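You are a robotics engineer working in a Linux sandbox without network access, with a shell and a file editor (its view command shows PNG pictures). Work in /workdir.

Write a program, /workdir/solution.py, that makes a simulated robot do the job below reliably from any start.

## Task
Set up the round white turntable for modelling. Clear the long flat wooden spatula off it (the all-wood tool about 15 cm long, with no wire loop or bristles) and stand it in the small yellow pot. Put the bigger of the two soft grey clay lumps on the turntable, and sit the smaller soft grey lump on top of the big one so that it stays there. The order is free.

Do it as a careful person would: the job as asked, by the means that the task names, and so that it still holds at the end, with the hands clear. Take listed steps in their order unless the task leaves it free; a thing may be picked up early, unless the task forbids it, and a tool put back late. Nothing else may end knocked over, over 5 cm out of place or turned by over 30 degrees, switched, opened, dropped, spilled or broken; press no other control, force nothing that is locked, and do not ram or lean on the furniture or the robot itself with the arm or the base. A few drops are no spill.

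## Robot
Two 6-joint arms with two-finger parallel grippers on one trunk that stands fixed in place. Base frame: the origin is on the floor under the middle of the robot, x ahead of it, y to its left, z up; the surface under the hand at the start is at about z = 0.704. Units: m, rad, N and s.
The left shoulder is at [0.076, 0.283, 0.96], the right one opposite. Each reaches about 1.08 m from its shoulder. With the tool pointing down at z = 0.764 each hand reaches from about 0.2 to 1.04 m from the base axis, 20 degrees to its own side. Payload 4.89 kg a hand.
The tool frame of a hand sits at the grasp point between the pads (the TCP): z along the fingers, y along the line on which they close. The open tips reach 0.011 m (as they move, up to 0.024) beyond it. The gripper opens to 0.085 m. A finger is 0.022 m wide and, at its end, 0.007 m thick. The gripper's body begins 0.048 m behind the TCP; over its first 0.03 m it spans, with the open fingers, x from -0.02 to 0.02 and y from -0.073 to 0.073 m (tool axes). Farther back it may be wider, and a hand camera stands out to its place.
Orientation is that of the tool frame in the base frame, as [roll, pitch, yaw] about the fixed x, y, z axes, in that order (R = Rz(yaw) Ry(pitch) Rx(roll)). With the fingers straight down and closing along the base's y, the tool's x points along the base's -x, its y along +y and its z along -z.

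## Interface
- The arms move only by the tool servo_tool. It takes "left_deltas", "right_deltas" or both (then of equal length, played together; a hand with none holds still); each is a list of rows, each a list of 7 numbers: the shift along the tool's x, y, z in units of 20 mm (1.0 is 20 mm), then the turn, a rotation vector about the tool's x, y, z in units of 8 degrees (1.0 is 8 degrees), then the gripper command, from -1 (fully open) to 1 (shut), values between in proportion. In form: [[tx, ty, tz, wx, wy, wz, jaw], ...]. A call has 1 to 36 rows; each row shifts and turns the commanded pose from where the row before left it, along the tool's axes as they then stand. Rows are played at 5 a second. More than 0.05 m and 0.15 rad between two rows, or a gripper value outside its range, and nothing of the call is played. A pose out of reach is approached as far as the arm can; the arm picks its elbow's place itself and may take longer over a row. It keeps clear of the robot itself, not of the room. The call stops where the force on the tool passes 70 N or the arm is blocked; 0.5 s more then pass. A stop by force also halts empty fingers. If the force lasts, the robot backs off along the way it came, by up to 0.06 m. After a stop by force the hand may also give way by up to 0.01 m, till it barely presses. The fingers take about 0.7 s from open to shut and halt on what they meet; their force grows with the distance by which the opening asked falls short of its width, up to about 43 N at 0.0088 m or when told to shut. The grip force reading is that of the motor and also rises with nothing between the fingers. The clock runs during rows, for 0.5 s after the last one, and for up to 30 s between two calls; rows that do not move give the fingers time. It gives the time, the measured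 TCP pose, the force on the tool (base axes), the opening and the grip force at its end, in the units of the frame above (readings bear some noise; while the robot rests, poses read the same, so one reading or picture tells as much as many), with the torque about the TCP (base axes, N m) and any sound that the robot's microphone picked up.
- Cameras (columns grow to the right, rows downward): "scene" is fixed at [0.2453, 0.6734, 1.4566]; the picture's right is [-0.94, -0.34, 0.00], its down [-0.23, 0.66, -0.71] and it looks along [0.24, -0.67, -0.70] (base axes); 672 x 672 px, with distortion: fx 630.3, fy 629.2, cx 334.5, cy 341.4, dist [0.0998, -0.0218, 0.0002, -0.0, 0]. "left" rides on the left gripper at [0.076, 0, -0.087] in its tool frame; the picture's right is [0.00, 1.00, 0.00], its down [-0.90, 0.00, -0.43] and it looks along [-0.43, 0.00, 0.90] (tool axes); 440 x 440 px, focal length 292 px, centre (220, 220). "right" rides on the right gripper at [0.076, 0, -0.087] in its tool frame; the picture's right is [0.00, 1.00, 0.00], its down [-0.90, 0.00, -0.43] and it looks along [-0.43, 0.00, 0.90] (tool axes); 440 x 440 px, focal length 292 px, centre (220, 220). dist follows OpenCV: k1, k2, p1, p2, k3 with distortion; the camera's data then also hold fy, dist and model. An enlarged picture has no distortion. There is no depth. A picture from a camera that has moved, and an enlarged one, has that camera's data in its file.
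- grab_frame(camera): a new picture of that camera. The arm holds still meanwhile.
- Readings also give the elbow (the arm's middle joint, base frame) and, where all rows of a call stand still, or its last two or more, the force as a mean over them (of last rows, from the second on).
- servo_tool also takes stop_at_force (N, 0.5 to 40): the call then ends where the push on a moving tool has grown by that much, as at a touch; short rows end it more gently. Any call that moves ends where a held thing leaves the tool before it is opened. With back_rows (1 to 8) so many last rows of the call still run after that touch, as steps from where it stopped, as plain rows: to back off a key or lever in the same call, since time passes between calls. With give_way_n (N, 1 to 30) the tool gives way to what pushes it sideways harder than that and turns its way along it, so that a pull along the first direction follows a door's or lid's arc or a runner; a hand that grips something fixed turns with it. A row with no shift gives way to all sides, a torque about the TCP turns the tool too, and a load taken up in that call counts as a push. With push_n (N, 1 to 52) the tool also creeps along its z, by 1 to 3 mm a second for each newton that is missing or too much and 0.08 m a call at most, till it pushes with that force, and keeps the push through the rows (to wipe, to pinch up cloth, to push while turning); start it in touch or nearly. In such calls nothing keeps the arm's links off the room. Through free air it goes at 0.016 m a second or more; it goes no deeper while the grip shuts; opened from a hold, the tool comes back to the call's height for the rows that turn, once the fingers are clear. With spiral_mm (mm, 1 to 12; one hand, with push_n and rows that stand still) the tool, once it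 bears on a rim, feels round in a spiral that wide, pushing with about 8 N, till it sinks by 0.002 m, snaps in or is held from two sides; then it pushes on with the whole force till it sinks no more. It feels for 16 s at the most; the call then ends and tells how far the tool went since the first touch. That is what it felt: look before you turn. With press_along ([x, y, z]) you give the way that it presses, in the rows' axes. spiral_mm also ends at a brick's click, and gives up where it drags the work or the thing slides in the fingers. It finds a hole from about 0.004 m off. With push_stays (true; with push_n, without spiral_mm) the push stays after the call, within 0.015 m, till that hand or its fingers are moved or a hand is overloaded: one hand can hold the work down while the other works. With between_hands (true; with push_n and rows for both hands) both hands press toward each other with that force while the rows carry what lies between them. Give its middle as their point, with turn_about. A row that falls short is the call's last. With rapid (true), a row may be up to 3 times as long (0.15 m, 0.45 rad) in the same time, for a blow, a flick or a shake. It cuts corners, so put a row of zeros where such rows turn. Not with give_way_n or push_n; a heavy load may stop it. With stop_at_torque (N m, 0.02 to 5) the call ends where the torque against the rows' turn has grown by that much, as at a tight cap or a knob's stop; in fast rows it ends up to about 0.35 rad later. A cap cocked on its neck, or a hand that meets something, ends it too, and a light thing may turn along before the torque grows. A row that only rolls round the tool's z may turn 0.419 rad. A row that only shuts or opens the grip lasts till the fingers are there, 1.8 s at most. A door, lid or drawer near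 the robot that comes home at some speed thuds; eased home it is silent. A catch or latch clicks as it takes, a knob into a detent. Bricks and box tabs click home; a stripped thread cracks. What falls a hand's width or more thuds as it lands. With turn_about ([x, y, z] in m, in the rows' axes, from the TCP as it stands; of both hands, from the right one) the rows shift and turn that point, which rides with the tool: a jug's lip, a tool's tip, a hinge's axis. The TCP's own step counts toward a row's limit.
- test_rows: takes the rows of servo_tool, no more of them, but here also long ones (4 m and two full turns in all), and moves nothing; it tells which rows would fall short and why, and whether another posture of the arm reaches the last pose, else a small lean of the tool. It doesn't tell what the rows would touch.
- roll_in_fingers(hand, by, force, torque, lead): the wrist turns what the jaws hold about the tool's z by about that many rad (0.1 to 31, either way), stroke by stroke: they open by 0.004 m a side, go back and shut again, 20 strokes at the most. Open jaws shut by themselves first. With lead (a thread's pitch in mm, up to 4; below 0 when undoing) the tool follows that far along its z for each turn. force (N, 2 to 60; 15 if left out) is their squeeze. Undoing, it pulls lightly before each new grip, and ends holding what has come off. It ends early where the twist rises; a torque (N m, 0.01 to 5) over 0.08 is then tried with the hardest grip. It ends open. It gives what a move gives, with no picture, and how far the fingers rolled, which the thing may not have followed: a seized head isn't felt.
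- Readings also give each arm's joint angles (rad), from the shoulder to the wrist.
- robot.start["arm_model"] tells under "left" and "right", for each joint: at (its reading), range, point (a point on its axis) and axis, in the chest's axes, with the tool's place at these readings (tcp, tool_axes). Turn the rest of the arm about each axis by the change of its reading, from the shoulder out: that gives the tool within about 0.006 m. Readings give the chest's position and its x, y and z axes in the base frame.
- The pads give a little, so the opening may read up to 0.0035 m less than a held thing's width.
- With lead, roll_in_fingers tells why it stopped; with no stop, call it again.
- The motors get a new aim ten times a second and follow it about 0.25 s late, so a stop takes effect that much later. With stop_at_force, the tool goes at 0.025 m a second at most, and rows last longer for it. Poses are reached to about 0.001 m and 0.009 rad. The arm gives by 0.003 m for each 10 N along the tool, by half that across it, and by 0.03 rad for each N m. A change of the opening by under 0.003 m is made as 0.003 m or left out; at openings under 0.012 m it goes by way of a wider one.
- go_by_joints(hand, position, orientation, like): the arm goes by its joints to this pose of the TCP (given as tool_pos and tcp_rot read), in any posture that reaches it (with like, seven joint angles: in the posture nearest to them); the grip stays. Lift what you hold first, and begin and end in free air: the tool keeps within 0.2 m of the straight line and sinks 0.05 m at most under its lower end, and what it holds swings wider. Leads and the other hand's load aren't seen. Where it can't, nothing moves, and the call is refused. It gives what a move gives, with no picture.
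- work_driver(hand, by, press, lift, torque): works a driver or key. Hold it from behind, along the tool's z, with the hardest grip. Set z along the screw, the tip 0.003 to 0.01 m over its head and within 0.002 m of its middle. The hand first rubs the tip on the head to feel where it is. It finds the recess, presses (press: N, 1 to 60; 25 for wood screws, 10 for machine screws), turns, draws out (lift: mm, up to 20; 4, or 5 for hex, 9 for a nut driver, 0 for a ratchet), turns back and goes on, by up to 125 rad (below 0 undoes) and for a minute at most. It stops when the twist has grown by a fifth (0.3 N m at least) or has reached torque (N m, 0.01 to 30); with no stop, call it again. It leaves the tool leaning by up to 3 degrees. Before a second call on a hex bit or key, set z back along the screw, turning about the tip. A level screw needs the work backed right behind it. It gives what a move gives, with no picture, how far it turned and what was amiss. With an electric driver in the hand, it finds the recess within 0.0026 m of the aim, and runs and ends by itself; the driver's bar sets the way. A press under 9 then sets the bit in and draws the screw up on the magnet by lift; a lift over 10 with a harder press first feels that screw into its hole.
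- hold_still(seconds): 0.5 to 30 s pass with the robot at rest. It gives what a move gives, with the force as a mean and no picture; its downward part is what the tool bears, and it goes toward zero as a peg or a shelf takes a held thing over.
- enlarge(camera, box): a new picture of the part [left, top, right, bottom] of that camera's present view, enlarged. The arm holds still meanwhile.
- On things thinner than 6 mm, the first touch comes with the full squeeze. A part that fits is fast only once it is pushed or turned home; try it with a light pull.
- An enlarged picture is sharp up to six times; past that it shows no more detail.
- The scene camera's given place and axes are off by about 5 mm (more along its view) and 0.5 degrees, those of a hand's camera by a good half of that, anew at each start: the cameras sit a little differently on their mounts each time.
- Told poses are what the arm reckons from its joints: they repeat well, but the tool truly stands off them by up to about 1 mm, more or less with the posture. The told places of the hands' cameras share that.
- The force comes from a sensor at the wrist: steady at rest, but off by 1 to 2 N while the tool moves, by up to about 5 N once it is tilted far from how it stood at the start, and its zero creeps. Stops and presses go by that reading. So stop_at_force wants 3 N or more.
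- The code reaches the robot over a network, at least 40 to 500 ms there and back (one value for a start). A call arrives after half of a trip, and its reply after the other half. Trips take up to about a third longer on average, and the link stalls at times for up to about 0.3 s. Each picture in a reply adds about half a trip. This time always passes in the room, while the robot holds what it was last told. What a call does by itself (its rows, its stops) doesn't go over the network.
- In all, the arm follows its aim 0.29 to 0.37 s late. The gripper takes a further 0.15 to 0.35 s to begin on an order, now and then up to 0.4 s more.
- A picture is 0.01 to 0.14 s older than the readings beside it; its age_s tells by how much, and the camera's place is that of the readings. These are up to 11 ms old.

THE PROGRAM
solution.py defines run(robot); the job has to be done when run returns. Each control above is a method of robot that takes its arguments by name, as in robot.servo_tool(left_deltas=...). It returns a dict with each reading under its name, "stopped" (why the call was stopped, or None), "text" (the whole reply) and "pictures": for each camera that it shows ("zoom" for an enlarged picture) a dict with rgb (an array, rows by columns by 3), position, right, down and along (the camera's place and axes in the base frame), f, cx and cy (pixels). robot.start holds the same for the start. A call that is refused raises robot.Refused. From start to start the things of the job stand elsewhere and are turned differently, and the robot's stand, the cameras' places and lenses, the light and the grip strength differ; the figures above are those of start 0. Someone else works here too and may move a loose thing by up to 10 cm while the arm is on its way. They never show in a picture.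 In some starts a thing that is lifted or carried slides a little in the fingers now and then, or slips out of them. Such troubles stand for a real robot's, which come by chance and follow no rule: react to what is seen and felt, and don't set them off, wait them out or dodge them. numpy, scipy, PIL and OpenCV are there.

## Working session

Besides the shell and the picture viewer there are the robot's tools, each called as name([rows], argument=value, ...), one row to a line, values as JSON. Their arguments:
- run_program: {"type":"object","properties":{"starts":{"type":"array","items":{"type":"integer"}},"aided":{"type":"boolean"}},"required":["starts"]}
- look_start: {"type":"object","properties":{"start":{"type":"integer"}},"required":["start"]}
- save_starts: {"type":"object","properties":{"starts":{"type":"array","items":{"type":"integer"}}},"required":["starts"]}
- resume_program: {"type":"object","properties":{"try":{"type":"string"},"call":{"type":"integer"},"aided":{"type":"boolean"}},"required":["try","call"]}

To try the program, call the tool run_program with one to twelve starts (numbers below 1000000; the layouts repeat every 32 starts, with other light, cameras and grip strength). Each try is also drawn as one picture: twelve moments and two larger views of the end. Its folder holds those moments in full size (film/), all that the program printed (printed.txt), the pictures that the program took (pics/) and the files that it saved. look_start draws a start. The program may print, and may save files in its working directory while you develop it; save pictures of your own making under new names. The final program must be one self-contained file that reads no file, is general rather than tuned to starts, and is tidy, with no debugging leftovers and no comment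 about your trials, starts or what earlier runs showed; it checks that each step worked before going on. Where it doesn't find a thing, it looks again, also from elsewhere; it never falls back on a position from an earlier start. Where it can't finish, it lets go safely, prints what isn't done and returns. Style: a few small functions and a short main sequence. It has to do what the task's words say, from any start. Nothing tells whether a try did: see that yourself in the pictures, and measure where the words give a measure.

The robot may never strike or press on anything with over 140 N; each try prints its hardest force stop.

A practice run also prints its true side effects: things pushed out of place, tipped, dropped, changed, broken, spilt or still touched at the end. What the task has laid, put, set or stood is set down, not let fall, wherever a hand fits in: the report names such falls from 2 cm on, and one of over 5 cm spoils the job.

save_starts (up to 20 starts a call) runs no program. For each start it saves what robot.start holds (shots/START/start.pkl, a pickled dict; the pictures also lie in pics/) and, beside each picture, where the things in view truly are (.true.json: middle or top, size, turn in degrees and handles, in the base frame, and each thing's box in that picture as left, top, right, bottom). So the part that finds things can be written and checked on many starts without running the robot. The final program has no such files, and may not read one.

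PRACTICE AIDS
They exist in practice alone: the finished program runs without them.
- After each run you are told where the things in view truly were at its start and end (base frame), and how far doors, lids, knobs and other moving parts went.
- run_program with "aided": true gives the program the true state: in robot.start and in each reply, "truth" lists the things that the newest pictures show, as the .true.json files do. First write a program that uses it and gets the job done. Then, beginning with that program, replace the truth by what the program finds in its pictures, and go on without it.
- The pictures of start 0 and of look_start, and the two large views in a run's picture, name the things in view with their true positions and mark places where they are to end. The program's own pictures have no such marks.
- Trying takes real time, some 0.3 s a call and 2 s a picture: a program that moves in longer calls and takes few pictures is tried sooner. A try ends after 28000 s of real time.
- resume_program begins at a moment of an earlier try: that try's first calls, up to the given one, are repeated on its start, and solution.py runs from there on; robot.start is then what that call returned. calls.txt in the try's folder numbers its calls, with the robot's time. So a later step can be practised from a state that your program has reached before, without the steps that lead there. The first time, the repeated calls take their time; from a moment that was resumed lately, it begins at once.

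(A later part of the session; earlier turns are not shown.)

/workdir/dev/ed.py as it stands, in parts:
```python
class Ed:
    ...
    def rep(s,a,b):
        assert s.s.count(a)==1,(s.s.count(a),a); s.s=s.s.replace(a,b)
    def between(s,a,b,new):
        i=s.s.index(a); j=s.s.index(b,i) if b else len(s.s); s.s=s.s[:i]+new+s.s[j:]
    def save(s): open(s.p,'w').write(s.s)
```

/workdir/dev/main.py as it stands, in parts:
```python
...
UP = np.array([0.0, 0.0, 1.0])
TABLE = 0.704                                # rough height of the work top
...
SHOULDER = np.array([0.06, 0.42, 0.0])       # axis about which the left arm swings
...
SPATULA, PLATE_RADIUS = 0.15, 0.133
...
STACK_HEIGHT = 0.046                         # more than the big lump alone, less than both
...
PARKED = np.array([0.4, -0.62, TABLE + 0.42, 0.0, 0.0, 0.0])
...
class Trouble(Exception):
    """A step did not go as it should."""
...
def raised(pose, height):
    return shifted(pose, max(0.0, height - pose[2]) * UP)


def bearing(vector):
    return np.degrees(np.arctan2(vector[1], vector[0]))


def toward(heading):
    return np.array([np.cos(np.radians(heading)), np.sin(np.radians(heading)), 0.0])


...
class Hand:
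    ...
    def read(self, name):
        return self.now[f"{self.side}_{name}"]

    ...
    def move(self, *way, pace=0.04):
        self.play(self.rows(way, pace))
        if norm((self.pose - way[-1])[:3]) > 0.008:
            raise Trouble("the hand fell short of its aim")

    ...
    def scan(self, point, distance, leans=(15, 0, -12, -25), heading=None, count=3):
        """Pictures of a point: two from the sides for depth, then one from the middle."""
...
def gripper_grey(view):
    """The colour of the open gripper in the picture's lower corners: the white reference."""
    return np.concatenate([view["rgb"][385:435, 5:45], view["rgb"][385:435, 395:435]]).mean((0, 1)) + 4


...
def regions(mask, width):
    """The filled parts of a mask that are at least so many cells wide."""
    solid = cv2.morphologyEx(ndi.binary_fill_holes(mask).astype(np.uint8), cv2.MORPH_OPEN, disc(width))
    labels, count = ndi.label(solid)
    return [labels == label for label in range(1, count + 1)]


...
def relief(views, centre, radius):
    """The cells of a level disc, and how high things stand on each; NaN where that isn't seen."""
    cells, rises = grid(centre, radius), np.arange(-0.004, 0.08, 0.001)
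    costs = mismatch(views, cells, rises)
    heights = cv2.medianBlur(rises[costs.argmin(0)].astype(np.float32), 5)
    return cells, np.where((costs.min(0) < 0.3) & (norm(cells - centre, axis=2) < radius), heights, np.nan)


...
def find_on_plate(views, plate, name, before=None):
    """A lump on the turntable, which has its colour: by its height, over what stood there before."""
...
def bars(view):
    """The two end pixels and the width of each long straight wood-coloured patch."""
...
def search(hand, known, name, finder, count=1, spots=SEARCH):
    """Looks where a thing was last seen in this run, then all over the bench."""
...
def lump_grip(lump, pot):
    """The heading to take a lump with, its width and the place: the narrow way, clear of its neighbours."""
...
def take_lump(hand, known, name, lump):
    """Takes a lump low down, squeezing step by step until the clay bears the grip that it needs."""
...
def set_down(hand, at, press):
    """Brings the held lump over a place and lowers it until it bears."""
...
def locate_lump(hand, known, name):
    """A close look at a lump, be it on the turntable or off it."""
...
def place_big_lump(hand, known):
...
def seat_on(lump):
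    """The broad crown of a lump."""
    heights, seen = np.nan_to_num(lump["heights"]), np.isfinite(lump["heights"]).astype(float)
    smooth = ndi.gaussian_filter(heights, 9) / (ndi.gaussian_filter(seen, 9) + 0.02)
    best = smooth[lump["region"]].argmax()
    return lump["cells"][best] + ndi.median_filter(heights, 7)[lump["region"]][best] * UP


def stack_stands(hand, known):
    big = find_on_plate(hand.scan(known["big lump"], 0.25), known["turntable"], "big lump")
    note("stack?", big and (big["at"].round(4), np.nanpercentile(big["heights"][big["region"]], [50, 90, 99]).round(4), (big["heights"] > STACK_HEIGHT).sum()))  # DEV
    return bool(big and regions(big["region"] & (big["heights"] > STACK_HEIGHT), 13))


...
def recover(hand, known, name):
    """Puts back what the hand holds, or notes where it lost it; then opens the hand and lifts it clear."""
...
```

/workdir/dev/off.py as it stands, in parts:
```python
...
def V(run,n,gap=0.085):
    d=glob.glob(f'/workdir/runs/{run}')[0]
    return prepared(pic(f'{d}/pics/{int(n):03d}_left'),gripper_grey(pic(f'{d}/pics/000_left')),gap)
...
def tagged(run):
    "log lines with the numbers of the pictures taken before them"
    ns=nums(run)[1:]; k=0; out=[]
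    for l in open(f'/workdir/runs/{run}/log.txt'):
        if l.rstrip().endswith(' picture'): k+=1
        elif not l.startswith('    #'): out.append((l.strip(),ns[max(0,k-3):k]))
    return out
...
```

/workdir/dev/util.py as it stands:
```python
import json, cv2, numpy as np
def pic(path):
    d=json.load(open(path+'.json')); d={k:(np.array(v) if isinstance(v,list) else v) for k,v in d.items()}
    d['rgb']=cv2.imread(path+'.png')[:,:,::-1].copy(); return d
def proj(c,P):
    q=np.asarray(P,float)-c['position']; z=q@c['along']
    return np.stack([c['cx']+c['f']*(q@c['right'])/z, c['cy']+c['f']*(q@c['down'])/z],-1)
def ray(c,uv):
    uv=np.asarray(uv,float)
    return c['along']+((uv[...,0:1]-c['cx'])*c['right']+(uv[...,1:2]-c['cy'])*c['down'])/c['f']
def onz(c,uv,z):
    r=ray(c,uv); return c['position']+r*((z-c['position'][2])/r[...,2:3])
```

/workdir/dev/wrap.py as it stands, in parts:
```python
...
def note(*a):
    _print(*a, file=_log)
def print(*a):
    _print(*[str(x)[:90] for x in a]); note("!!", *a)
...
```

View /workdir/dev/v.png

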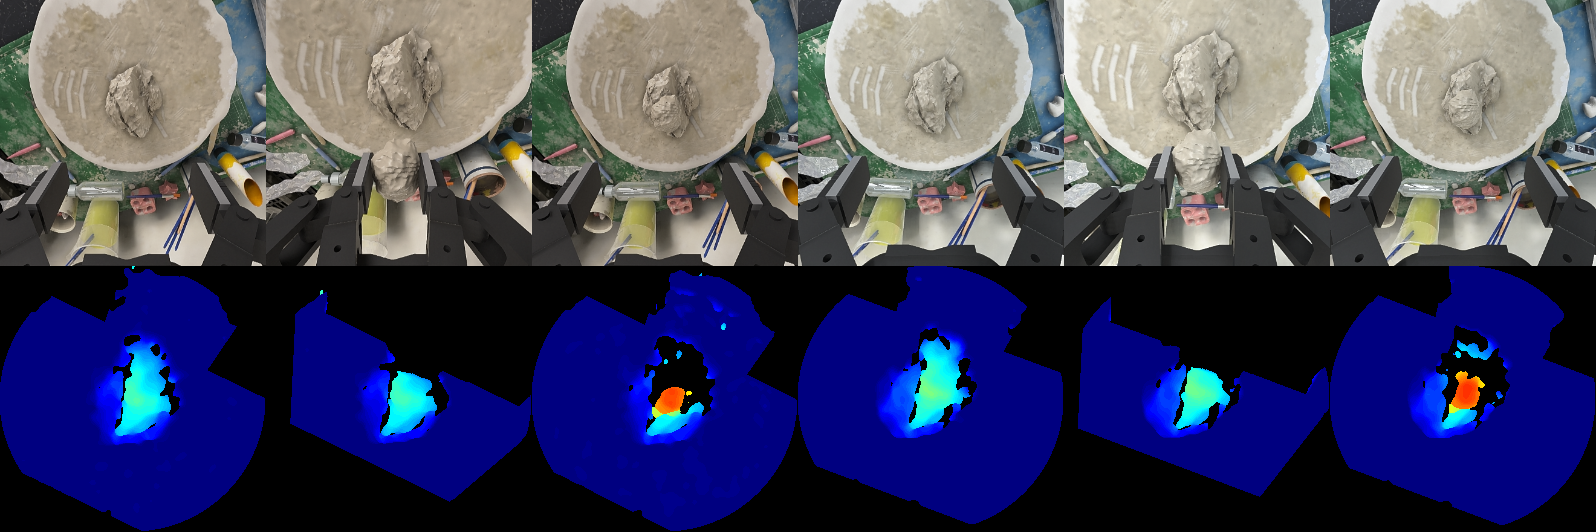

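```bash
cd /workdir/dev && cp main.py main_v2.py && cat > t3.py <<'EOF'
from ed import Ed
e=Ed()
e.rep('''STACK_HEIGHT = 0.046                         # more than the big lump alone, less than both
''','''LUMP_HEIGHT = 0.046                          # neither lump is taller
''')
e.rep("0.002, STACK_HEIGHT))","0.002, LUMP_HEIGHT))")
e.rep('''lump_grip(lump, known["pot"])''','''lump_grip(lump, known.get("pot", SHOULDER))''')
e.rep('''def place_big_lump(hand, known):
    lump =''','''def place_big_lump(hand, known):
    search(hand, known, "turntable", find_plate, count=3)
    lump =''')
e.between('def stack_stands(hand, known):','def recover(','''def stack_stands(hand, plate, seat):
    """Whether something broad stands well above the seat."""
    _, heights = relief(hand.scan(np.r_[seat[:2], plate[2]], 0.25), plate, PLATE_RADIUS)
    note("stack?", seat[2] - plate[2], np.nanpercentile(heights, [99, 99.8]).round(4), (heights > seat[2] - plate[2] + 0.014).sum())  # DEV
    return bool(regions(heights > seat[2] - plate[2] + 0.014, 13))


def place_small_lump(hand, known):
    if "relief" not in known:
        raise Trouble("there is no big lump to sit it on")
    plate = known["turntable"]
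    if "seat" in known and stack_stands(hand, plate, known["seat"]):
        return True
    small = locate_lump(hand, known, "small lump")
    if small["at"][2] > plate[2] + 0.018:
        return True
    take_lump(hand, known, "small lump", small)
    beyond = known["big lump"] + 0.03 * UP + 0.04 * toward(bearing(plate - SHOULDER))  # the load hides what is far
    big = find_on_plate(hand.scan(beyond, 0.17, leans=(0, -10, -20)), plate, "big lump")
    if not big:
        raise Trouble("the big lump is no longer where it was")
    known["relief"] = np.where(np.isnan(big["heights"]), known["relief"], big["heights"])
    known["big lump"], seat = big["at"], seat_on(big)
    note("seat", seat.round(4), big["at"].round(4), big["region"].sum())  # DEV
    set_down(hand, seat, 5)
    known["small lump"] = known["seat"] = seat


''')
e.rep('''    idle.move(raised(idle.pose, TABLE + 0.38), PARKED)
''','''    with suppress(Trouble, robot.Refused):
        idle.move(raised(idle.pose, TABLE + 0.38), PARKED)
''')
e.save()
EOF
cat ed.py; python3 t3.py; grep -n "^def recover\|^def stack_stands\|STACK" main.py; cd ..; cat dev/main.py dev/wrap.py > solution.py; python3 -c "import ast;ast.parse(open('solution.py').read())"
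```

```text
class Ed:
    def __init__(s,p='/workdir/dev/main.py'): s.p=p; s.s=open(p).read()
    def rep(s,a,b):
        assert s.s.count(a)==1,(s.s.count(a),a); s.s=s.s.replace(a,b)
    def between(s,a,b,new):
        i=s.s.index(a); j=s.s.index(b,i) if b else len(s.s); s.s=s.s[:i]+new+s.s[j:]
    def save(s): open(s.p,'w').write(s.s)
629:def stack_stands(hand, plate, seat):
657:def recover(hand, known, name):
```

run_program(starts=[2,6,7,12,13,15,16,20], aided=true)

```text
start 2: the program ran to its end; ended at 1094 s after 1014 calls; force stops 0; side effects: none; picture: runs/016_start2/film.png
truly, at the start (base frame, m): wooden modelling spatula middle [0.709, 0.18, 0.783], turned -22.0 degrees; pinch pot top [0.395, -0.24, 0.709], turned -90.0 degrees; big clay lump middle [0.394, -0.003, 0.715]; middle of the turntable top [0.728, 0.097, 0.78], turned -90.0 degrees; small clay lump middle [0.425, -0.121, 0.714]; frosted can cap middle [0.744, -0.396, 0.901], turned -90.0 degrees; varnish spray button middle [0.744, -0.396, 0.902], slid to -0.0 (shut 0.0, open 0.003); dark purple paint cap middle [0.685, -0.33, 0.845], turned -90.0 degrees; neon pink paint cap middle [0.741, -0.296, 0.858], turned -90.0 degrees; neon yellow paint cap middle [0.622, -0.417, 0.854], turned -90.0 degrees; fixative spray button middle [0.662, -0.494, 0.902], slid to -0.0 (shut 0.0, open 0.003); glue cap middle [0.698, -0.268, 0.825], turned -90.0 degrees; crimson paint cap middle [0.59, -0.493, 0.894], turned -90.0 degrees; gloss varnish spray middle [0.744, -0.396, 0.814], turned -90.0 degrees; dark purple paint bottle middle [0.685, -0.33, 0.794], turned -90.0 degrees; empty milk carton middle [0.824, -0.44, 0.862], turned -97.0 degrees
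truly, at the end (base frame, m): wooden modelling spatula middle [0.709, 0.18, 0.783], turned -22.0 degrees; pinch pot top [0.395, -0.24, 0.709], turned -90.0 degrees; big clay lump middle [0.731, 0.097, 0.792]; middle of the turntable top [0.728, 0.097, 0.78], turned -90.0 degrees; small clay lump middle [0.725, 0.095, 0.822]; turntable plate middle [0.728, 0.097, 0.772], turned to -0.0 degrees (shut 0.0, open 360.0); dry clay scrap middle [0.675, 0.305, 0.772], turned -115.0 degrees; dry clay scrap middle [0.689, 0.302, 0.778], turned -14.0 degrees; crimson paint cap middle [0.59, -0.493, 0.894], turned -90.0 degrees; dry clay scrap middle [0.66, 0.323, 0.773], turned -155.0 degrees; dry clay scrap middle [0.702, 0.303, 0.771], turned -58.0 degrees; dry clay scrap middle [0.688, 0.305, 0.762], turned -90.0 degrees; dry clay scrap middle [0.66, 0.341, 0.777], turned 135.0 degrees; flat wooden stick middle [0.701, 0.329, 0.788], turned 22.0 degrees; dry clay scrap middle [0.686, 0.333, 0.774], turned -61.0 degrees; dry clay scrap middle [0.663, 0.336, 0.762], turned 163.0 degrees
truly, parts that move: varnish spray button slides from 0 (shut) to 3 (open) mm: -0 at the start, -0 to -0 on the way, -0 at the end; fixative spray button slides from 0 (shut) to 3 (open) mm: -0 at the start, -0 to -0 on the way, -0 at the end; turntable plate turns from 0 (shut) to 360 (open) degrees: -0 at the start, -0 to -0 on the way, -0 at the end
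spatula: the spatula was not found
spatula: the spatula was not found
spatula: the spatula was not found
spatula: the spatula was not found
spatula: the spatula was not found
spatula: the spatula was not found
spatula: the spatula was not found
spatula: the spatula was not found
big lump: stopped in row 4 (left hand): the held thing left the tool; the commanded pose i
spatula: the spatula was not found
spatula: the spatula was not found
spatula: the spatula was not found
spatula: the spatula was not found
spatula: the spatula was not found
spatula: the spatula was not found
spatula: the spatula was not found
spatula: the spatula was not found
Not done: the spatula is not in its place.
The big lump is in its place.
The small lump is in its place.

start 6: the program ran to its end; ended at 202 s after 157 calls; force stops 0; side effects: none; picture: runs/016_start6/film.png
truly, at the start (base frame, m): wooden modelling spatula middle [0.742, 0.194, 0.783], turned 45.0 degrees; big clay lump middle [0.444, 0.047, 0.715]; middle of the turntable top [0.778, 0.147, 0.78], turned -90.0 degrees; small clay lump middle [0.475, -0.071, 0.714]; lime pencil middle [0.715, -0.16, 0.803], turned 0.0 degrees; dry clay scrap middle [0.725, 0.355, 0.772], turned -115.0 degrees; glue cap middle [0.748, -0.218, 0.825], turned -90.0 degrees; dry clay scrap middle [0.739, 0.352, 0.778], turned -14.0 degrees; dry clay scrap middle [0.71, 0.373, 0.773], turned -155.0 degrees; dark purple paint cap middle [0.735, -0.28, 0.845], turned -90.0 degrees; dry clay scrap middle [0.718, 0.365, 0.762], turned -148.0 degrees; blue paint tube middle [0.64, -0.306, 0.813], turned -98.0 degrees; white tissue ball middle [0.645, -0.242, 0.77], turned -90.0 degrees; dry clay scrap middle [0.71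, 0.391, 0.777], turned 135.0 degrees; dry clay scrap middle [0.752, 0.353, 0.771], turned -58.0 degrees; flat wooden stick middle [0.751, 0.379, 0.788], turned 22.0 degrees
truly, at the end (base frame, m): wooden modelling spatula middle [0.439, -0.224, 0.783], turned 69.0 degrees; pinch pot top [0.445, -0.196, 0.709], turned -91.0 degrees; big clay lump middle [0.78, 0.144, 0.792]; middle of the turntable top [0.778, 0.147, 0.78], turned -91.0 degrees; small clay lump middle [0.776, 0.142, 0.823]; yellow pinch pot middle [0.445, -0.196, 0.734], turned -91.0 degrees; white tissue ball middle [0.645, -0.242, 0.77], turned -90.0 degrees; lime pencil middle [0.715, -0.16, 0.803], turned 0.0 degrees; blue paint tube middle [0.64, -0.306, 0.813], turned -98.0 degrees; black pastel box middle [0.698, -0.213, 0.77], turned -78.0 degrees; crimson paint cap middle [0.64, -0.443, 0.894], turned -90.0 degrees; glue cap middle [0.748, -0.218, 0.825], turned -90.0 degrees; blue tube's cap middle [0.64, -0.306, 0.752], turned -98.0 degrees; dark purple paint cap middle [0.735, -0.28, 0.845], turned -90.0 degrees; neon yellow paint cap middle [0.672, -0.367, 0.854], turned -90.0 degrees; brown jar lid middle [0.584, -0.643, 0.772], turned -90.0 degrees
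truly, parts that move: turntable plate turns from 0 (shut) to 360 (open) degrees: -0 at the start, -0.8 to -0 on the way, -0.8 at the end
The spatula is in its place.
The big lump is in its place.
The small lump is in its place.

start 7: the program ran to its end; ended at 239 s after 146 calls; force stops 0; side effects: none; picture: runs/016_start7/film.png
truly, at the start (base frame, m): wooden modelling spatula middle [0.711, 0.101, 0.783], turned -153.0 degrees; big clay lump middle [0.444, -0.003, 0.715]; middle of the turntable top [0.778, 0.097, 0.78], turned -90.0 degrees; small clay lump middle [0.475, -0.121, 0.714]; neon yellow paint cap middle [0.672, -0.417, 0.854], turned -90.0 degrees; crimson paint cap middle [0.64, -0.493, 0.894], turned -90.0 degrees; fixative spray button middle [0.712, -0.494, 0.902], slid to -0.0 (shut 0.0, open 0.003); dark purple paint cap middle [0.735, -0.33, 0.845], turned -90.0 degrees; blue paint tube middle [0.64, -0.356, 0.813], turned -98.0 degrees; frosted can cap middle [0.794, -0.396, 0.901], turned -90.0 degrees; varnish spray button middle [0.794, -0.396, 0.902], slid to -0.0 (shut 0.0, open 0.003); neon yellow paint bottle middle [0.672, -0.417, 0.8], turned -90.0 degrees; crimson paint bottle middle [0.64, -0.493, 0.821], turned -90.0 degrees; neon pink paint cap middle [0.791, -0.296, 0.858], turned -90.0 degrees; glue cap middle [0.748, -0.268, 0.825], turned -90.0 degrees; dark purple paint bottle middle [0.735, -0.33, 0.794], turned -90.0 degrees
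truly, at the end (base frame, m): wooden modelling spatula middle [0.44, -0.271, 0.783], turned -111.0 degrees; big clay lump middle [0.779, 0.096, 0.792]; middle of the turntable top [0.778, 0.097, 0.78], turned -90.0 degrees; small clay lump middle [0.775, 0.095, 0.823]; yellow pinch pot middle [0.445, -0.244, 0.734], turned -91.0 degrees; white tissue ball middle [0.645, -0.292, 0.77], turned -90.0 degrees; lime pencil middle [0.715, -0.21, 0.803], turned 0.0 degrees; blue paint tube middle [0.64, -0.356, 0.813], turned -98.0 degrees; crimson paint cap middle [0.64, -0.493, 0.894], turned -90.0 degrees; black pastel box middle [0.698, -0.263, 0.77], turned -78.0 degrees; glue cap middle [0.748, -0.268, 0.825], turned -90.0 degrees; blue tube's cap middle [0.64, -0.356, 0.752], turned -98.0 degrees; dark purple paint cap middle [0.735, -0.33, 0.845], turned -90.0 degrees; neon yellow paint cap middle [0.672, -0.417, 0.854], turned -90.0 degrees; brown jar lid middle [0.584, -0.693, 0.772], turned -90.0 degrees; small glue bottle middle [0.748, -0.268, 0.782], turned -90.0 degrees
truly, parts that move: fixative spray button slides from 0 (shut) to 3 (open) mm: -0 at the start, -0 to -0 on the way, -0 at the end; varnish spray button slides from 0 (shut) to 3 (open) mm: -0 at the start, -0 to -0 on the way, -0 at the end; turntable plate turns from 0 (shut) to 360 (open) degrees: -0 at the start, -0.2 to -0 on the way, -0.1 at the end
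The spatula is in its place.
The big lump is in its place.
The small lump is in its place.

start 12: the program ran to its end; ended at 223 s after 149 calls; force stops 0; side effects: none; picture: runs/016_start12/film.png
truly, at the start (base frame, m): wooden modelling spatula middle [0.777, 0.061, 0.783], turned 1.0 degrees; pinch pot top [0.495, -0.29, 0.709], turned -90.0 degrees; big clay lump middle [0.494, -0.053, 0.715]; middle of the turntable top [0.828, 0.047, 0.78], turned -90.0 degrees; small clay lump middle [0.525, -0.171, 0.714]; dry clay scrap middle [0.76, 0.291, 0.777], turned 135.0 degrees; dry clay scrap middle [0.76, 0.274, 0.773], turned -155.0 degrees; flat wooden stick middle [0.801, 0.279, 0.788], turned 22.0 degrees; dry clay scrap middle [0.782, 0.302, 0.777], turned 108.0 degrees; dry clay scrap middle [0.775, 0.255, 0.772], turned -115.0 degrees; dry clay scrap middle [0.766, 0.299, 0.769], turned 132.0 degrees; dry clay scrap middle [0.789, 0.252, 0.778], turned -14.0 degrees; dry clay scrap middle [0.786, 0.283, 0.774], turned -61.0 degrees; dry clay scrap middle [0.762, 0.286, 0.762], turned 163.0 degrees; dry clay scrap middle [0.768, 0.265, 0.762], turned -148.0 degrees; dry clay scrap middle [0.8, 0.308, 0.776], turned 31.0 degrees
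truly, at the end (base frame, m): wooden modelling spatula middle [0.49, -0.322, 0.783], turned 74.0 degrees; pinch pot top [0.495, -0.294, 0.709], turned -89.0 degrees; big clay lump middle [0.829, 0.046, 0.792]; middle of the turntable top [0.828, 0.047, 0.78], turned -89.0 degrees; small clay lump middle [0.826, 0.043, 0.823]; yellow pinch pot middle [0.495, -0.294, 0.734], turned -89.0 degrees; white tissue ball middle [0.695, -0.342, 0.77], turned -90.0 degrees; lime pencil middle [0.765, -0.26, 0.803], turned 0.0 degrees; blue paint tube middle [0.69, -0.406, 0.813], turned -98.0 degrees; black pastel box middle [0.748, -0.313, 0.77], turned -78.0 degrees; crimson paint cap middle [0.69, -0.543, 0.894], turned -90.0 degrees; glue cap middle [0.798, -0.318, 0.825], turned -90.0 degrees; blue tube's cap middle [0.69, -0.406, 0.752], turned -98.0 degrees; dark purple paint cap middle [0.785, -0.38, 0.845], turned -90.0 degrees; neon yellow paint cap middle [0.722, -0.467, 0.854], turned -90.0 degrees; small glue bottle middle [0.798, -0.318, 0.782], turned -90.0 degrees
truly, parts that move: turntable plate turns from 0 (shut) to 360 (open) degrees: -0 at the start, -0.7 to 1 on the way, 1 at the end
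The spatula is in its place.
The big lump is in its place.
The small lump is in its place.

start 13: the program ran to its end; ended at 266 s after 222 calls; force stops 0; side effects: none; picture: runs/016_start13/film.png
truly, at the start (base frame, m): wooden modelling spatula middle [0.694, 0.049, 0.783], turned 152.0 degrees; pinch pot top [0.395, -0.24, 0.709], turned -90.0 degrees; big clay lump middle [0.394, -0.003, 0.715]; middle of the turntable top [0.728, 0.097, 0.78], turned -90.0 degrees; small clay lump middle [0.425, -0.121, 0.714]; neon yellow paint cap middle [0.622, -0.417, 0.854], turned -90.0 degrees; dark purple paint cap middle [0.685, -0.33, 0.845], turned -90.0 degrees; blue paint tube middle [0.59, -0.356, 0.813], turned -98.0 degrees; crimson paint cap middle [0.59, -0.493, 0.894], turned -90.0 degrees; frosted can cap middle [0.744, -0.396, 0.901], turned -90.0 degrees; varnish spray button middle [0.744, -0.396, 0.902], slid to -0.0 (shut 0.0, open 0.003); neon yellow paint bottle middle [0.622, -0.417, 0.8], turned -90.0 degrees; glue cap middle [0.698, -0.268, 0.825], turned -90.0 degrees; neon pink paint cap middle [0.741, -0.296, 0.858], turned -90.0 degrees; white tissue ball middle [0.595, -0.292, 0.77], turned -90.0 degrees; dark purple paint bottle middle [0.685, -0.33, 0.794], turned -90.0 degrees
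truly, at the end (base frame, m): wooden modelling spatula middle [0.386, -0.272, 0.768], turned -111.0 degrees; pinch pot top [0.395, -0.245, 0.709], turned -90.0 degrees; big clay lump middle [0.726, 0.098, 0.797]; middle of the turntable top [0.728, 0.097, 0.78], turned -90.0 degrees; small clay lump middle [0.751, 0.092, 0.826]; yellow pinch pot middle [0.395, -0.245, 0.734], turned -90.0 degrees; crimson paint cap middle [0.59, -0.493, 0.894], turned -90.0 degrees; white tissue ball middle [0.595, -0.292, 0.77], turned -90.0 degrees; blue paint tube middle [0.59, -0.356, 0.813], turned -98.0 degrees; lime pencil middle [0.665, -0.21, 0.803], turned 0.0 degrees; black pastel box middle [0.648, -0.263, 0.77], turned -78.0 degrees; fixative spray button middle [0.662, -0.494, 0.902], slid to -0.0 (shut 0.0, open 0.003); glue cap middle [0.698, -0.268, 0.825], turned -90.0 degrees; brown jar lid middle [0.534, -0.693, 0.772], turned -90.0 degrees; blue tube's cap middle [0.59, -0.356, 0.752], turned -98.0 degrees; dark purple paint cap middle [0.685, -0.33, 0.845], turned -90.0 degrees
truly, parts that move: varnish spray button slides from 0 (shut) to 3 (open) mm: -0 at the start, -0 to -0 on the way, -0 at the end; turntable plate turns from 0 (shut) to 360 (open) degrees: -0 at the start, -0 to 0.1 on the way, 0.1 at the end; fixative spray button slides from 0 (shut) to 3 (open) mm: -0 at the start, -0 to -0 on the way, -0 at the end
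big lump: the fingers are empty
The spatula is in its place.
The big lump is in its place.
The small lump is in its place.

start 15: the program ran to its end; ended at 209 s after 154 calls; force stops 0; side effects: none; picture: runs/016_start15/film.png
truly, at the start (base frame, m): wooden modelling spatula middle [0.797, 0.113, 0.783], turned 87.0 degrees; pinch pot top [0.445, -0.24, 0.709], turned -90.0 degrees; big clay lump middle [0.444, -0.003, 0.715]; middle of the turntable top [0.778, 0.097, 0.78], turned -90.0 degrees; small clay lump middle [0.475, -0.121, 0.714]; crimson paint cap middle [0.64, -0.493, 0.894], turned -90.0 degrees; neon yellow paint cap middle [0.672, -0.417, 0.854], turned -90.0 degrees; fixative spray button middle [0.712, -0.494, 0.902], slid to -0.0 (shut 0.0, open 0.003); frosted can cap middle [0.794, -0.396, 0.901], turned -90.0 degrees; varnish spray button middle [0.794, -0.396, 0.902], slid to -0.0 (shut 0.0, open 0.003); dark purple paint cap middle [0.735, -0.33, 0.845], turned -90.0 degrees; blue paint tube middle [0.64, -0.356, 0.813], turned -98.0 degrees; neon yellow paint bottle middle [0.672, -0.417, 0.8], turned -90.0 degrees; neon pink paint cap middle [0.791, -0.296, 0.858], turned -90.0 degrees; crimson paint bottle middle [0.64, -0.493, 0.821], turned -90.0 degrees; glue cap middle [0.748, -0.268, 0.825], turned -90.0 degrees
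truly, at the end (base frame, m): wooden modelling spatula middle [0.438, -0.267, 0.768], turned -110.0 degrees; pinch pot top [0.445, -0.24, 0.709], turned -89.0 degrees; big clay lump middle [0.781, 0.096, 0.795]; middle of the turntable top [0.778, 0.097, 0.78], turned -91.0 degrees; small clay lump middle [0.778, 0.094, 0.828]; yellow pinch pot middle [0.445, -0.24, 0.734], turned -89.0 degrees; white tissue ball middle [0.645, -0.292, 0.77], turned -90.0 degrees; lime pencil middle [0.715, -0.21, 0.803], turned 0.0 degrees; blue paint tube middle [0.64, -0.356, 0.813], turned -98.0 degrees; crimson paint cap middle [0.64, -0.493, 0.894], turned -90.0 degrees; black pastel box middle [0.698, -0.263, 0.77], turned -78.0 degrees; glue cap middle [0.748, -0.268, 0.825], turned -90.0 degrees; blue tube's cap middle [0.64, -0.356, 0.752], turned -98.0 degrees; dark purple paint cap middle [0.735, -0.33, 0.845], turned -90.0 degrees; neon yellow paint cap middle [0.672, -0.417, 0.854], turned -90.0 degrees; brown jar lid middle [0.584, -0.693, 0.772], turned -90.0 degrees
truly, parts that move: fixative spray button slides from 0 (shut) to 3 (open) mm: -0 at the start, -0 to -0 on the way, -0 at the end; varnish spray button slides from 0 (shut) to 3 (open) mm: -0 at the start, -0 to -0 on the way, -0 at the end; turntable plate turns from 0 (shut) to 360 (open) degrees: -0 at the start, -0.7 to -0 on the way, -0.7 at the end
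The spatula is in its place.
The big lump is in its place.
The small lump is in its place.

start 16: the program ran to its end; ended at 187 s after 144 calls; force stops 0; side effects: none; picture: runs/016_start16/film.png
truly, at the start (base frame, m): wooden modelling spatula middle [0.695, 0.033, 0.783], turned 75.0 degrees; big clay lump middle [0.394, -0.003, 0.715]; middle of the turntable top [0.728, 0.097, 0.78], turned -90.0 degrees; small clay lump middle [0.425, -0.121, 0.714]; frosted can cap middle [0.744, -0.396, 0.901], turned -90.0 degrees; varnish spray button middle [0.744, -0.396, 0.902], slid to -0.0 (shut 0.0, open 0.003); fixative spray button middle [0.662, -0.494, 0.902], slid to -0.0 (shut 0.0, open 0.003); neon yellow paint cap middle [0.622, -0.417, 0.854], turned -90.0 degrees; dark purple paint cap middle [0.685, -0.33, 0.845], turned -90.0 degrees; neon pink paint cap middle [0.741, -0.296, 0.858], turned -90.0 degrees; crimson paint cap middle [0.59, -0.493, 0.894], turned -90.0 degrees; gloss varnish spray middle [0.744, -0.396, 0.814], turned -90.0 degrees; empty milk carton middle [0.824, -0.44, 0.862], turned -97.0 degrees; glue cap middle [0.698, -0.268, 0.825], turned -90.0 degrees; neon yellow paint bottle middle [0.622, -0.417, 0.8], turned -90.0 degrees; dark purple paint bottle middle [0.685, -0.33, 0.794], turned -90.0 degrees
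truly, at the end (base frame, m): wooden modelling spatula middle [0.39, -0.272, 0.783], turned -107.0 degrees; big clay lump middle [0.728, 0.095, 0.792]; middle of the turntable top [0.728, 0.097, 0.78], turned -90.0 degrees; small clay lump middle [0.722, 0.094, 0.823]; yellow pinch pot middle [0.396, -0.244, 0.734], turned -91.0 degrees; crimson paint cap middle [0.59, -0.493, 0.894], turned -90.0 degrees; white tissue ball middle [0.595, -0.292, 0.77], turned -90.0 degrees; lime pencil middle [0.665, -0.21, 0.803], turned 0.0 degrees; blue paint tube middle [0.59, -0.356, 0.813], turned -98.0 degrees; black pastel box middle [0.648, -0.263, 0.77], turned -78.0 degrees; fixative spray button middle [0.662, -0.494, 0.902], slid to -0.0 (shut 0.0, open 0.003); glue cap middle [0.698, -0.268, 0.825], turned -90.0 degrees; brown jar lid middle [0.534, -0.693, 0.772], turned -90.0 degrees; blue tube's cap middle [0.59, -0.356, 0.752], turned -98.0 degrees; dark purple paint cap middle [0.685, -0.33, 0.845], turned -90.0 degrees; crimson paint bottle middle [0.59, -0.493, 0.821], turned -90.0 degrees
truly, parts that move: varnish spray button slides from 0 (shut) to 3 (open) mm: -0 at the start, -0 to -0 on the way, -0 at the end; fixative spray button slides from 0 (shut) to 3 (open) mm: -0 at the start, -0 to -0 on the way, -0 at the end; turntable plate turns from 0 (shut) to 360 (open) degrees: -0 at the start, -0 to 0.1 on the way, 0 at the end
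The spatula is in its place.
The big lump is in its place.
The small lump is in its place.

start 20: the program ran to its end; ended at 230 s after 148 calls; force stops 0; side effects: none; picture: runs/016_start20/film.png
truly, at the start (base frame, m): wooden modelling spatula middle [0.793, 0.077, 0.783], turned 150.0 degrees; big clay lump middle [0.394, -0.003, 0.715]; middle of the turntable top [0.728, 0.097, 0.78], turned -90.0 degrees; small clay lump middle [0.425, -0.121, 0.714]; dark purple paint cap middle [0.685, -0.33, 0.845], turned -90.0 degrees; glue cap middle [0.698, -0.268, 0.825], turned -90.0 degrees; lime pencil middle [0.665, -0.21, 0.803], turned 0.0 degrees; neon pink paint cap middle [0.741, -0.296, 0.858], turned -90.0 degrees; turntable plate middle [0.728, 0.097, 0.772], turned to -0.0 degrees (shut 0.0, open 360.0); dry clay scrap middle [0.689, 0.302, 0.778], turned -14.0 degrees; dry clay scrap middle [0.675, 0.305, 0.772], turned -115.0 degrees; blue paint tube middle [0.59, -0.356, 0.813], turned -98.0 degrees; dry clay scrap middle [0.702, 0.303, 0.771], turned -58.0 degrees; flat wooden stick middle [0.701, 0.329, 0.788], turned 22.0 degrees; black pastel box middle [0.648, -0.263, 0.77], turned -78.0 degrees; dry clay scrap middle [0.66, 0.323, 0.773], turned -155.0 degrees
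truly, at the end (base frame, m): wooden modelling spatula middle [0.388, -0.27, 0.769], turned -104.0 degrees; big clay lump middle [0.733, 0.096, 0.792]; middle of the turntable top [0.728, 0.097, 0.78], turned -90.0 degrees; small clay lump middle [0.729, 0.094, 0.823]; yellow pinch pot middle [0.394, -0.242, 0.734], turned -88.0 degrees; crimson paint cap middle [0.59, -0.493, 0.894], turned -90.0 degrees; white tissue ball middle [0.595, -0.292, 0.77], turned -90.0 degrees; lime pencil middle [0.665, -0.21, 0.803], turned 0.0 degrees; blue paint tube middle [0.59, -0.356, 0.813], turned -98.0 degrees; black pastel box middle [0.648, -0.263, 0.77], turned -78.0 degrees; fixative spray button middle [0.662, -0.494, 0.902], slid to -0.0 (shut 0.0, open 0.003); glue cap middle [0.698, -0.268, 0.825], turned -90.0 degrees; brown jar lid middle [0.534, -0.693, 0.772], turned -90.0 degrees; blue tube's cap middle [0.59, -0.356, 0.752], turned -98.0 degrees; dark purple paint cap middle [0.685, -0.33, 0.845], turned -90.0 degrees; crimson paint bottle middle [0.59, -0.493, 0.821], turned -90.0 degrees
truly, parts that move: turntable plate turns from 0 (shut) to 360 (open) degrees: -0 at the start, -0.2 to -0 on the way, -0.2 at the end; fixative spray button slides from 0 (shut) to 3 (open) mm: -0 at the start, -0 to -0 on the way, -0 at the end
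The spatula is in its place.
The big lump is in its place.
The small lump is in its place.
```

```bash
cd /workdir && dev/lg 016_start2 150 | head -14; dev/lg 016_start2 150 | grep -A12 "locate big" | head -40; echo; dev/lg 016_start13 140 | sed -n '9,70p'
```

```text
 #1 T spatula [0.709, 0.18, 0.783] yaw=-22.0 tilt=0
 #1 T big lump [0.394, -0.003, 0.715] top_z=0.736
 #1 T small lump [0.425, -0.121, 0.714] top_z=0.73
 #3 T yellow pinch pot [0.395, -0.24, 0.734] yaw=-90.0 tilt=0
search big lump [ 0.45 -0.08 0.744] [0.3932 0.0106 0.704 ]
calibration [array([0.38426698, 0.00452947, 0.704 ]), array([0.3966296 , 0.00278834, 0.704 ])]
search pot [ 0.45 -0.08 0.744] [ 0.3967 -0.2346 0.704 ]
search turntable [0.75 0.08 0.744] [0.7349 0.0947 0.785 ]
search spatula [0.735 0.095 0.785] None
search spatula [ 0.45 -0.08 0.744] None
search spatula [0.75 0.08 0.744] None
search spatula [0.6 0. 0.744] None
search spatula [0.4 0.15 0.744] None
search spatula [ 0.4 -0.3 0.744] None
locate big lump [ 0.3912 -0.0034 0.709 ]
take big lump 0 0.079 [0.3912 0.0036 0.709 ]
again [ 0.001 -0.0016 -0. ]
 #482 T big lump [0.394, -0.001, 0.715] top_z=0.736
 #485 T big lump [0.394, 0.001, 0.716] top_z=0.736
 #488 T big lump [0.394, 0.004, 0.716] top_z=0.736
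!! big lump: stopped in row 4 (left hand): the held thing left the tool; the commanded pose is now the measured one
search turntable [0.726 0.098 0.785] [0.7261 0.098 0.785 ]
locate big lump [0.3914 0.0041 0.709 ]
take big lump -6 0.0711 [0.3918 0.0075 0.709 ]
again [ 0.0017 -0.0021 -0. ]
 #514 T big lump [0.395, 0.006, 0.716] top_z=0.736
 #518 T big lump [0.395, 0.008, 0.717] top_z=0.737
 #519 T big lump [0.395, 0.009, 0.728] top_z=0.748
 #520 T big lump [0.73, 0.099, 0.806] top_z=0.827
 #521 T big lump [0.731, 0.099, 0.795] top_z=0.816
 #522 T big lump [0.731, 0.097, 0.792] top_z=0.812
search turntable [0.726 0.098 0.785] [0.7257 0.0979 0.788 ]
locate big lump [0.7295 0.0933 0.788 ]
search small lump [ 0.45 -0.08 0.744] [ 0.4241 -0.1198 0.704 ]
locate small lump [ 0.425 -0.1208 0.709 ]
take small lump -54 0.0411 [ 0.4246 -0.1211 0.709 ]
again [ 0.0011 -0.001 -0. ]
 #555 T small lump [0.425, -0.121, 0.716] top_z=0.732
 #556 T small lump [0.425, -0.121, 0.731] top_z=0.747
 #558 T small lump [0.765, 0.043, 0.881] top_z=0.898
 #560 T small lump [0.792, 0.096, 0.881] top_z=0.897
 #562 T small lump [0.794, 0.063, 0.88] top_z=0.896
seat [0.7237 0.0949 0.818 ] [0.7304 0.0927 0.788 ] 3106
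 #564 T small lump [0.724, 0.095, 0.845] top_z=0.862
 #565 T small lump [0.725, 0.095, 0.821] top_z=0.838

search spatula [0.734 0.092 0.787] [0.6898 0.0497 0.7881]
spatula [[0.6241, 0.0845, 0.7889], [0.7555, 0.0149, 0.7873]] [ 0.671 0.06 0.811 -27.916 -25. -0. ]
 #37 T spatula [0.694, 0.048, 0.813] yaw=153.0 tilt=0
 #38 T spatula [0.328, -0.17, 0.855] yaw=-99.0 tilt=40
pot [ 0.3963 -0.2402 0.704 ]
in hand [151 330] [24.309 0.099] [-0. -0. -0.1 0.7] 0.51
 #40 T spatula [0.394, -0.251, 0.853] yaw=-99.0 tilt=83
over pot 331 1.479454
 #42 T spatula [0.394, -0.251, 0.802] yaw=-99.0 tilt=83
 #43 T spatula [0.394, -0.251, 0.784] yaw=-100.0 tilt=83
over pot 331 1.5595844
 #45 T spatula [0.39, -0.271, 0.784] yaw=-100.0 tilt=83
 #45 T yellow pinch pot [0.395, -0.245, 0.734] yaw=-90.0 tilt=0
 #46 T spatula [0.386, -0.272, 0.768] yaw=-111.0 tilt=50
stands? ([[0.385, -0.268, 0.776], [0.368, -0.314, 0.832]], True)
search turntable [0.734 0.092 0.787] [0.7252 0.0961 0.786 ]
locate big lump [ 0.3907 -0.0042 0.71 ]
take big lump 0 0.079 [0.3907 0.0028 0.71 ]
again [ 0.0019 -0.0012 0. ]
 #77 T big lump [0.394, -0.001, 0.715] top_z=0.736
 #79 T big lump [0.394, 0.003, 0.716] top_z=0.736
 #81 T big lump [0.394, 0.001, 0.717] top_z=0.737
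 #85 T big lump [0.394, 0.003, 0.719] top_z=0.738
 #89 T big lump [0.394, 0.005, 0.72] top_z=0.74
!! big lump: the fingers are empty
search turntable [0.725 0.096 0.786] [0.725 0.0961 0.786 ]
locate big lump None
search big lump [0.725 0.098 0.744] [ 0.9953 -0.0054 0.729 ]
locate big lump None
search big lump [ 0.995 -0.005 0.729] None
search big lump [ 0.45 -0.08 0.744] [0.3924 0.0061 0.711 ]
locate big lump [0.3934 0.0037 0.711 ]
take big lump -3 0.0531 [0.3933 0.0024 0.711 ]
again [ 0.0065 -0.0007 -0. ]
 #157 T big lump [0.393, 0.003, 0.721] top_z=0.741
 #162 T big lump [0.393, 0.004, 0.734] top_z=0.757
 #163 T big lump [0.725, 0.099, 0.816] top_z=0.839
 #164 T big lump [0.725, 0.099, 0.798] top_z=0.821
search turntable [0.725 0.096 0.786] [0.7255 0.096 0.786 ]
locate big lump [0.7189 0.0953 0.786 ]
search small lump [ 0.45 -0.08 0.744] [ 0.4237 -0.1215 0.704 ]
locate small lump [ 0.4245 -0.1218 0.71 ]
take small lump -57 0.0411 [ 0.4245 -0.1218 0.71 ]
again [ 0.0016 -0.001 -0. ]
 #197 T small lump [0.424, -0.121, 0.729] top_z=0.746
 #199 T small lump [0.757, 0.046, 0.875] top_z=0.891
 #201 T small lump [0.78, 0.097, 0.877] top_z=0.893
 #203 T small lump [0.783, 0.064, 0.876] top_z=0.892
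seat [0.7505 0.094 0.823 ] [0.7238 0.0937 0.786 ] 2659
 #205 T small lump [0.751, 0.093, 0.847] top_z=0.863
 #206 T small lump [0.751, 0.093, 0.826] top_z=0.843
stack? 0.03700000047683716 [0.057 0.06 ] 803
stands? ([[0.386, -0.268, 0.775], [0.368, -0.313, 0.831]], True)
!! The spatula is in its place.
!! The big lump is in its place.
!! The small lump is in its place.
```

```bash
cd /workdir/dev && python3 -c "
from off import *
t=tagged('016_start2')
print(t[3:8])
" | cut -c1-600
```

```text
[('search turntable [0.75  0.08  0.744] [0.7349 0.0947 0.785 ]', [21, 23, 25]), ('search spatula [0.735 0.095 0.785] None', [30, 32, 34]), ('search spatula [ 0.45  -0.08   0.744] None', [38, 40, 42]), ('search spatula [0.75  0.08  0.744] None', [47, 49, 51]), ('search spatula [0.6   0.    0.744] None', [55, 57, 59])]
```

```bash
cd /workdir/dev && cat > t2.py <<'EOF'
from off import *
ims=[]
for n in [30,32,34]:
    v=V('016_start2',n)
    im=v['rgb'][:,:,::-1].copy()
    for b,w in bars(v):
        cv2.line(im,tuple(b[0].astype(int)),tuple(b[1].astype(int)),(255,0,0),1)
    w=cv2.applyColorMap(np.clip((v['warmth']+0.1)/0.8*255,0,255).astype(np.uint8),cv2.COLORMAP_JET)
    ims.append(np.vstack([im,w]))
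    print(n,[(b.round().tolist(),round(w,1)) for b,w in bars(v)][:6])
cv2.imwrite('v.png',np.hstack(ims))
EOF
python3 t2.py
```

```text
30 [([[169.0, 199.0], [189.0, 248.0]], np.float64(5.3)), ([[166.0, 236.0], [132.0, 249.0]], np.float64(5.7)), ([[324.0, 124.0], [321.0, 182.0]], np.float64(7.8)), ([[324.0, 127.0], [322.0, 166.0]], np.float64(6.3))]
32 [([[87.0, 236.0], [52.0, 249.0]], np.float64(5.9)), ([[216.0, 101.0], [224.0, 201.0]], np.float64(7.8)), ([[216.0, 103.0], [222.0, 180.0]], np.float64(6.6))]
34 [([[124.0, 176.0], [149.0, 228.0]], np.float64(5.5)), ([[124.0, 215.0], [85.0, 231.0]], np.float64(5.6)), ([[273.0, 66.0], [274.0, 152.0]], np.float64(7.2)), ([[273.0, 90.0], [274.0, 134.0]], np.float64(5.3))]
```

View /workdir/dev/v.png

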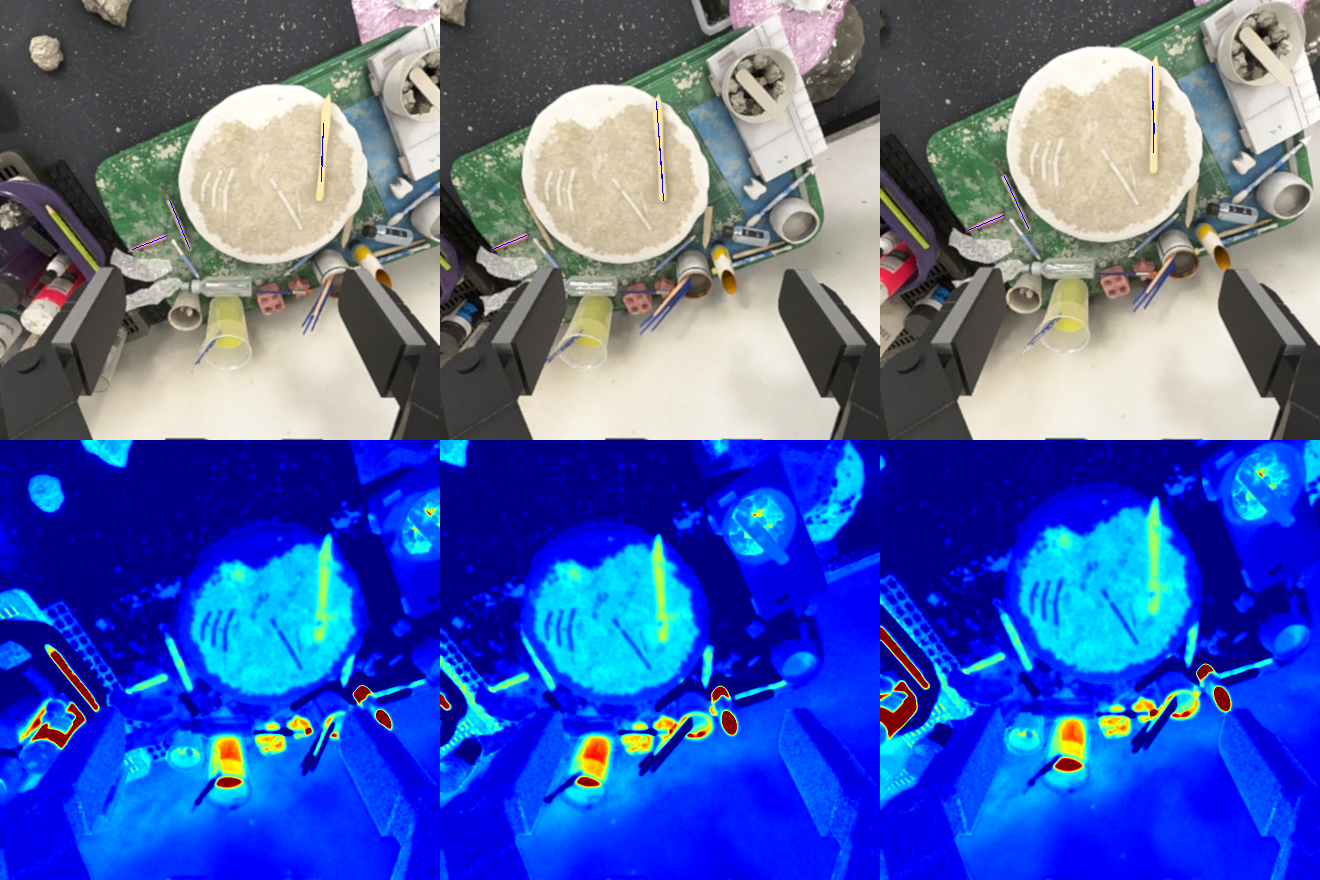

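```bash
cd /workdir/dev && cat > t2.py <<'EOF'
from off import *
ims=[]
for n,(x,y) in [(30,(323,148)),(34,(274,116))]:
    v=V('016_start2',n)
    c=lambda a:cv2.resize(a[y-65:y+65,x-25:x+25],None,fx=3,fy=3,interpolation=cv2.INTER_NEAREST)
    row=[c(v['rgb'][:,:,::-1])]
    for t in (0.2,0.225,0.25,0.275):
        row.append(cv2.cvtColor(c((v['warmth']>t).astype(np.uint8)*255),cv2.COLOR_GRAY2BGR))
    ims.append(np.hstack(row))
    for dy in (-40,0,40):
        print(v['warmth'][y+dy,x-12:x+12:2].round(2), v['rgb'][y+dy,x], v['rgb'][y+dy,x-12])
cv2.imwrite('v.png',np.hstack(ims))
print(gripper_grey(pic('/workdir/runs/016_start2/pics/000_left')))
EOF
python3 t2.py
```

```text
[0.14 0.12 0.09 0.07 0.08 0.16 0.27 0.29 0.28 0.25 0.12 0.04] [253 235 179] [232 218 189]
[0.17 0.17 0.18 0.19 0.28 0.32 0.33 0.32 0.27 0.2  0.18 0.18] [254 234 169] [225 209 177]
[0.21 0.22 0.27 0.28 0.3  0.31 0.29 0.27 0.22 0.2  0.18 0.18] [241 222 170] [203 187 154]
[0.14 0.12 0.14 0.21 0.28 0.3  0.3  0.29 0.22 0.09 0.04 0.02] [254 236 175] [223 209 182]
[0.16 0.17 0.17 0.2  0.28 0.31 0.32 0.3  0.26 0.19 0.19 0.18] [252 233 170] [224 208 179]
[0.19 0.19 0.19 0.19 0.15 0.19 0.25 0.28 0.29 0.23 0.21 0.18] [249 233 181] [206 189 160]
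[47.9225 46.907  45.0565]
```

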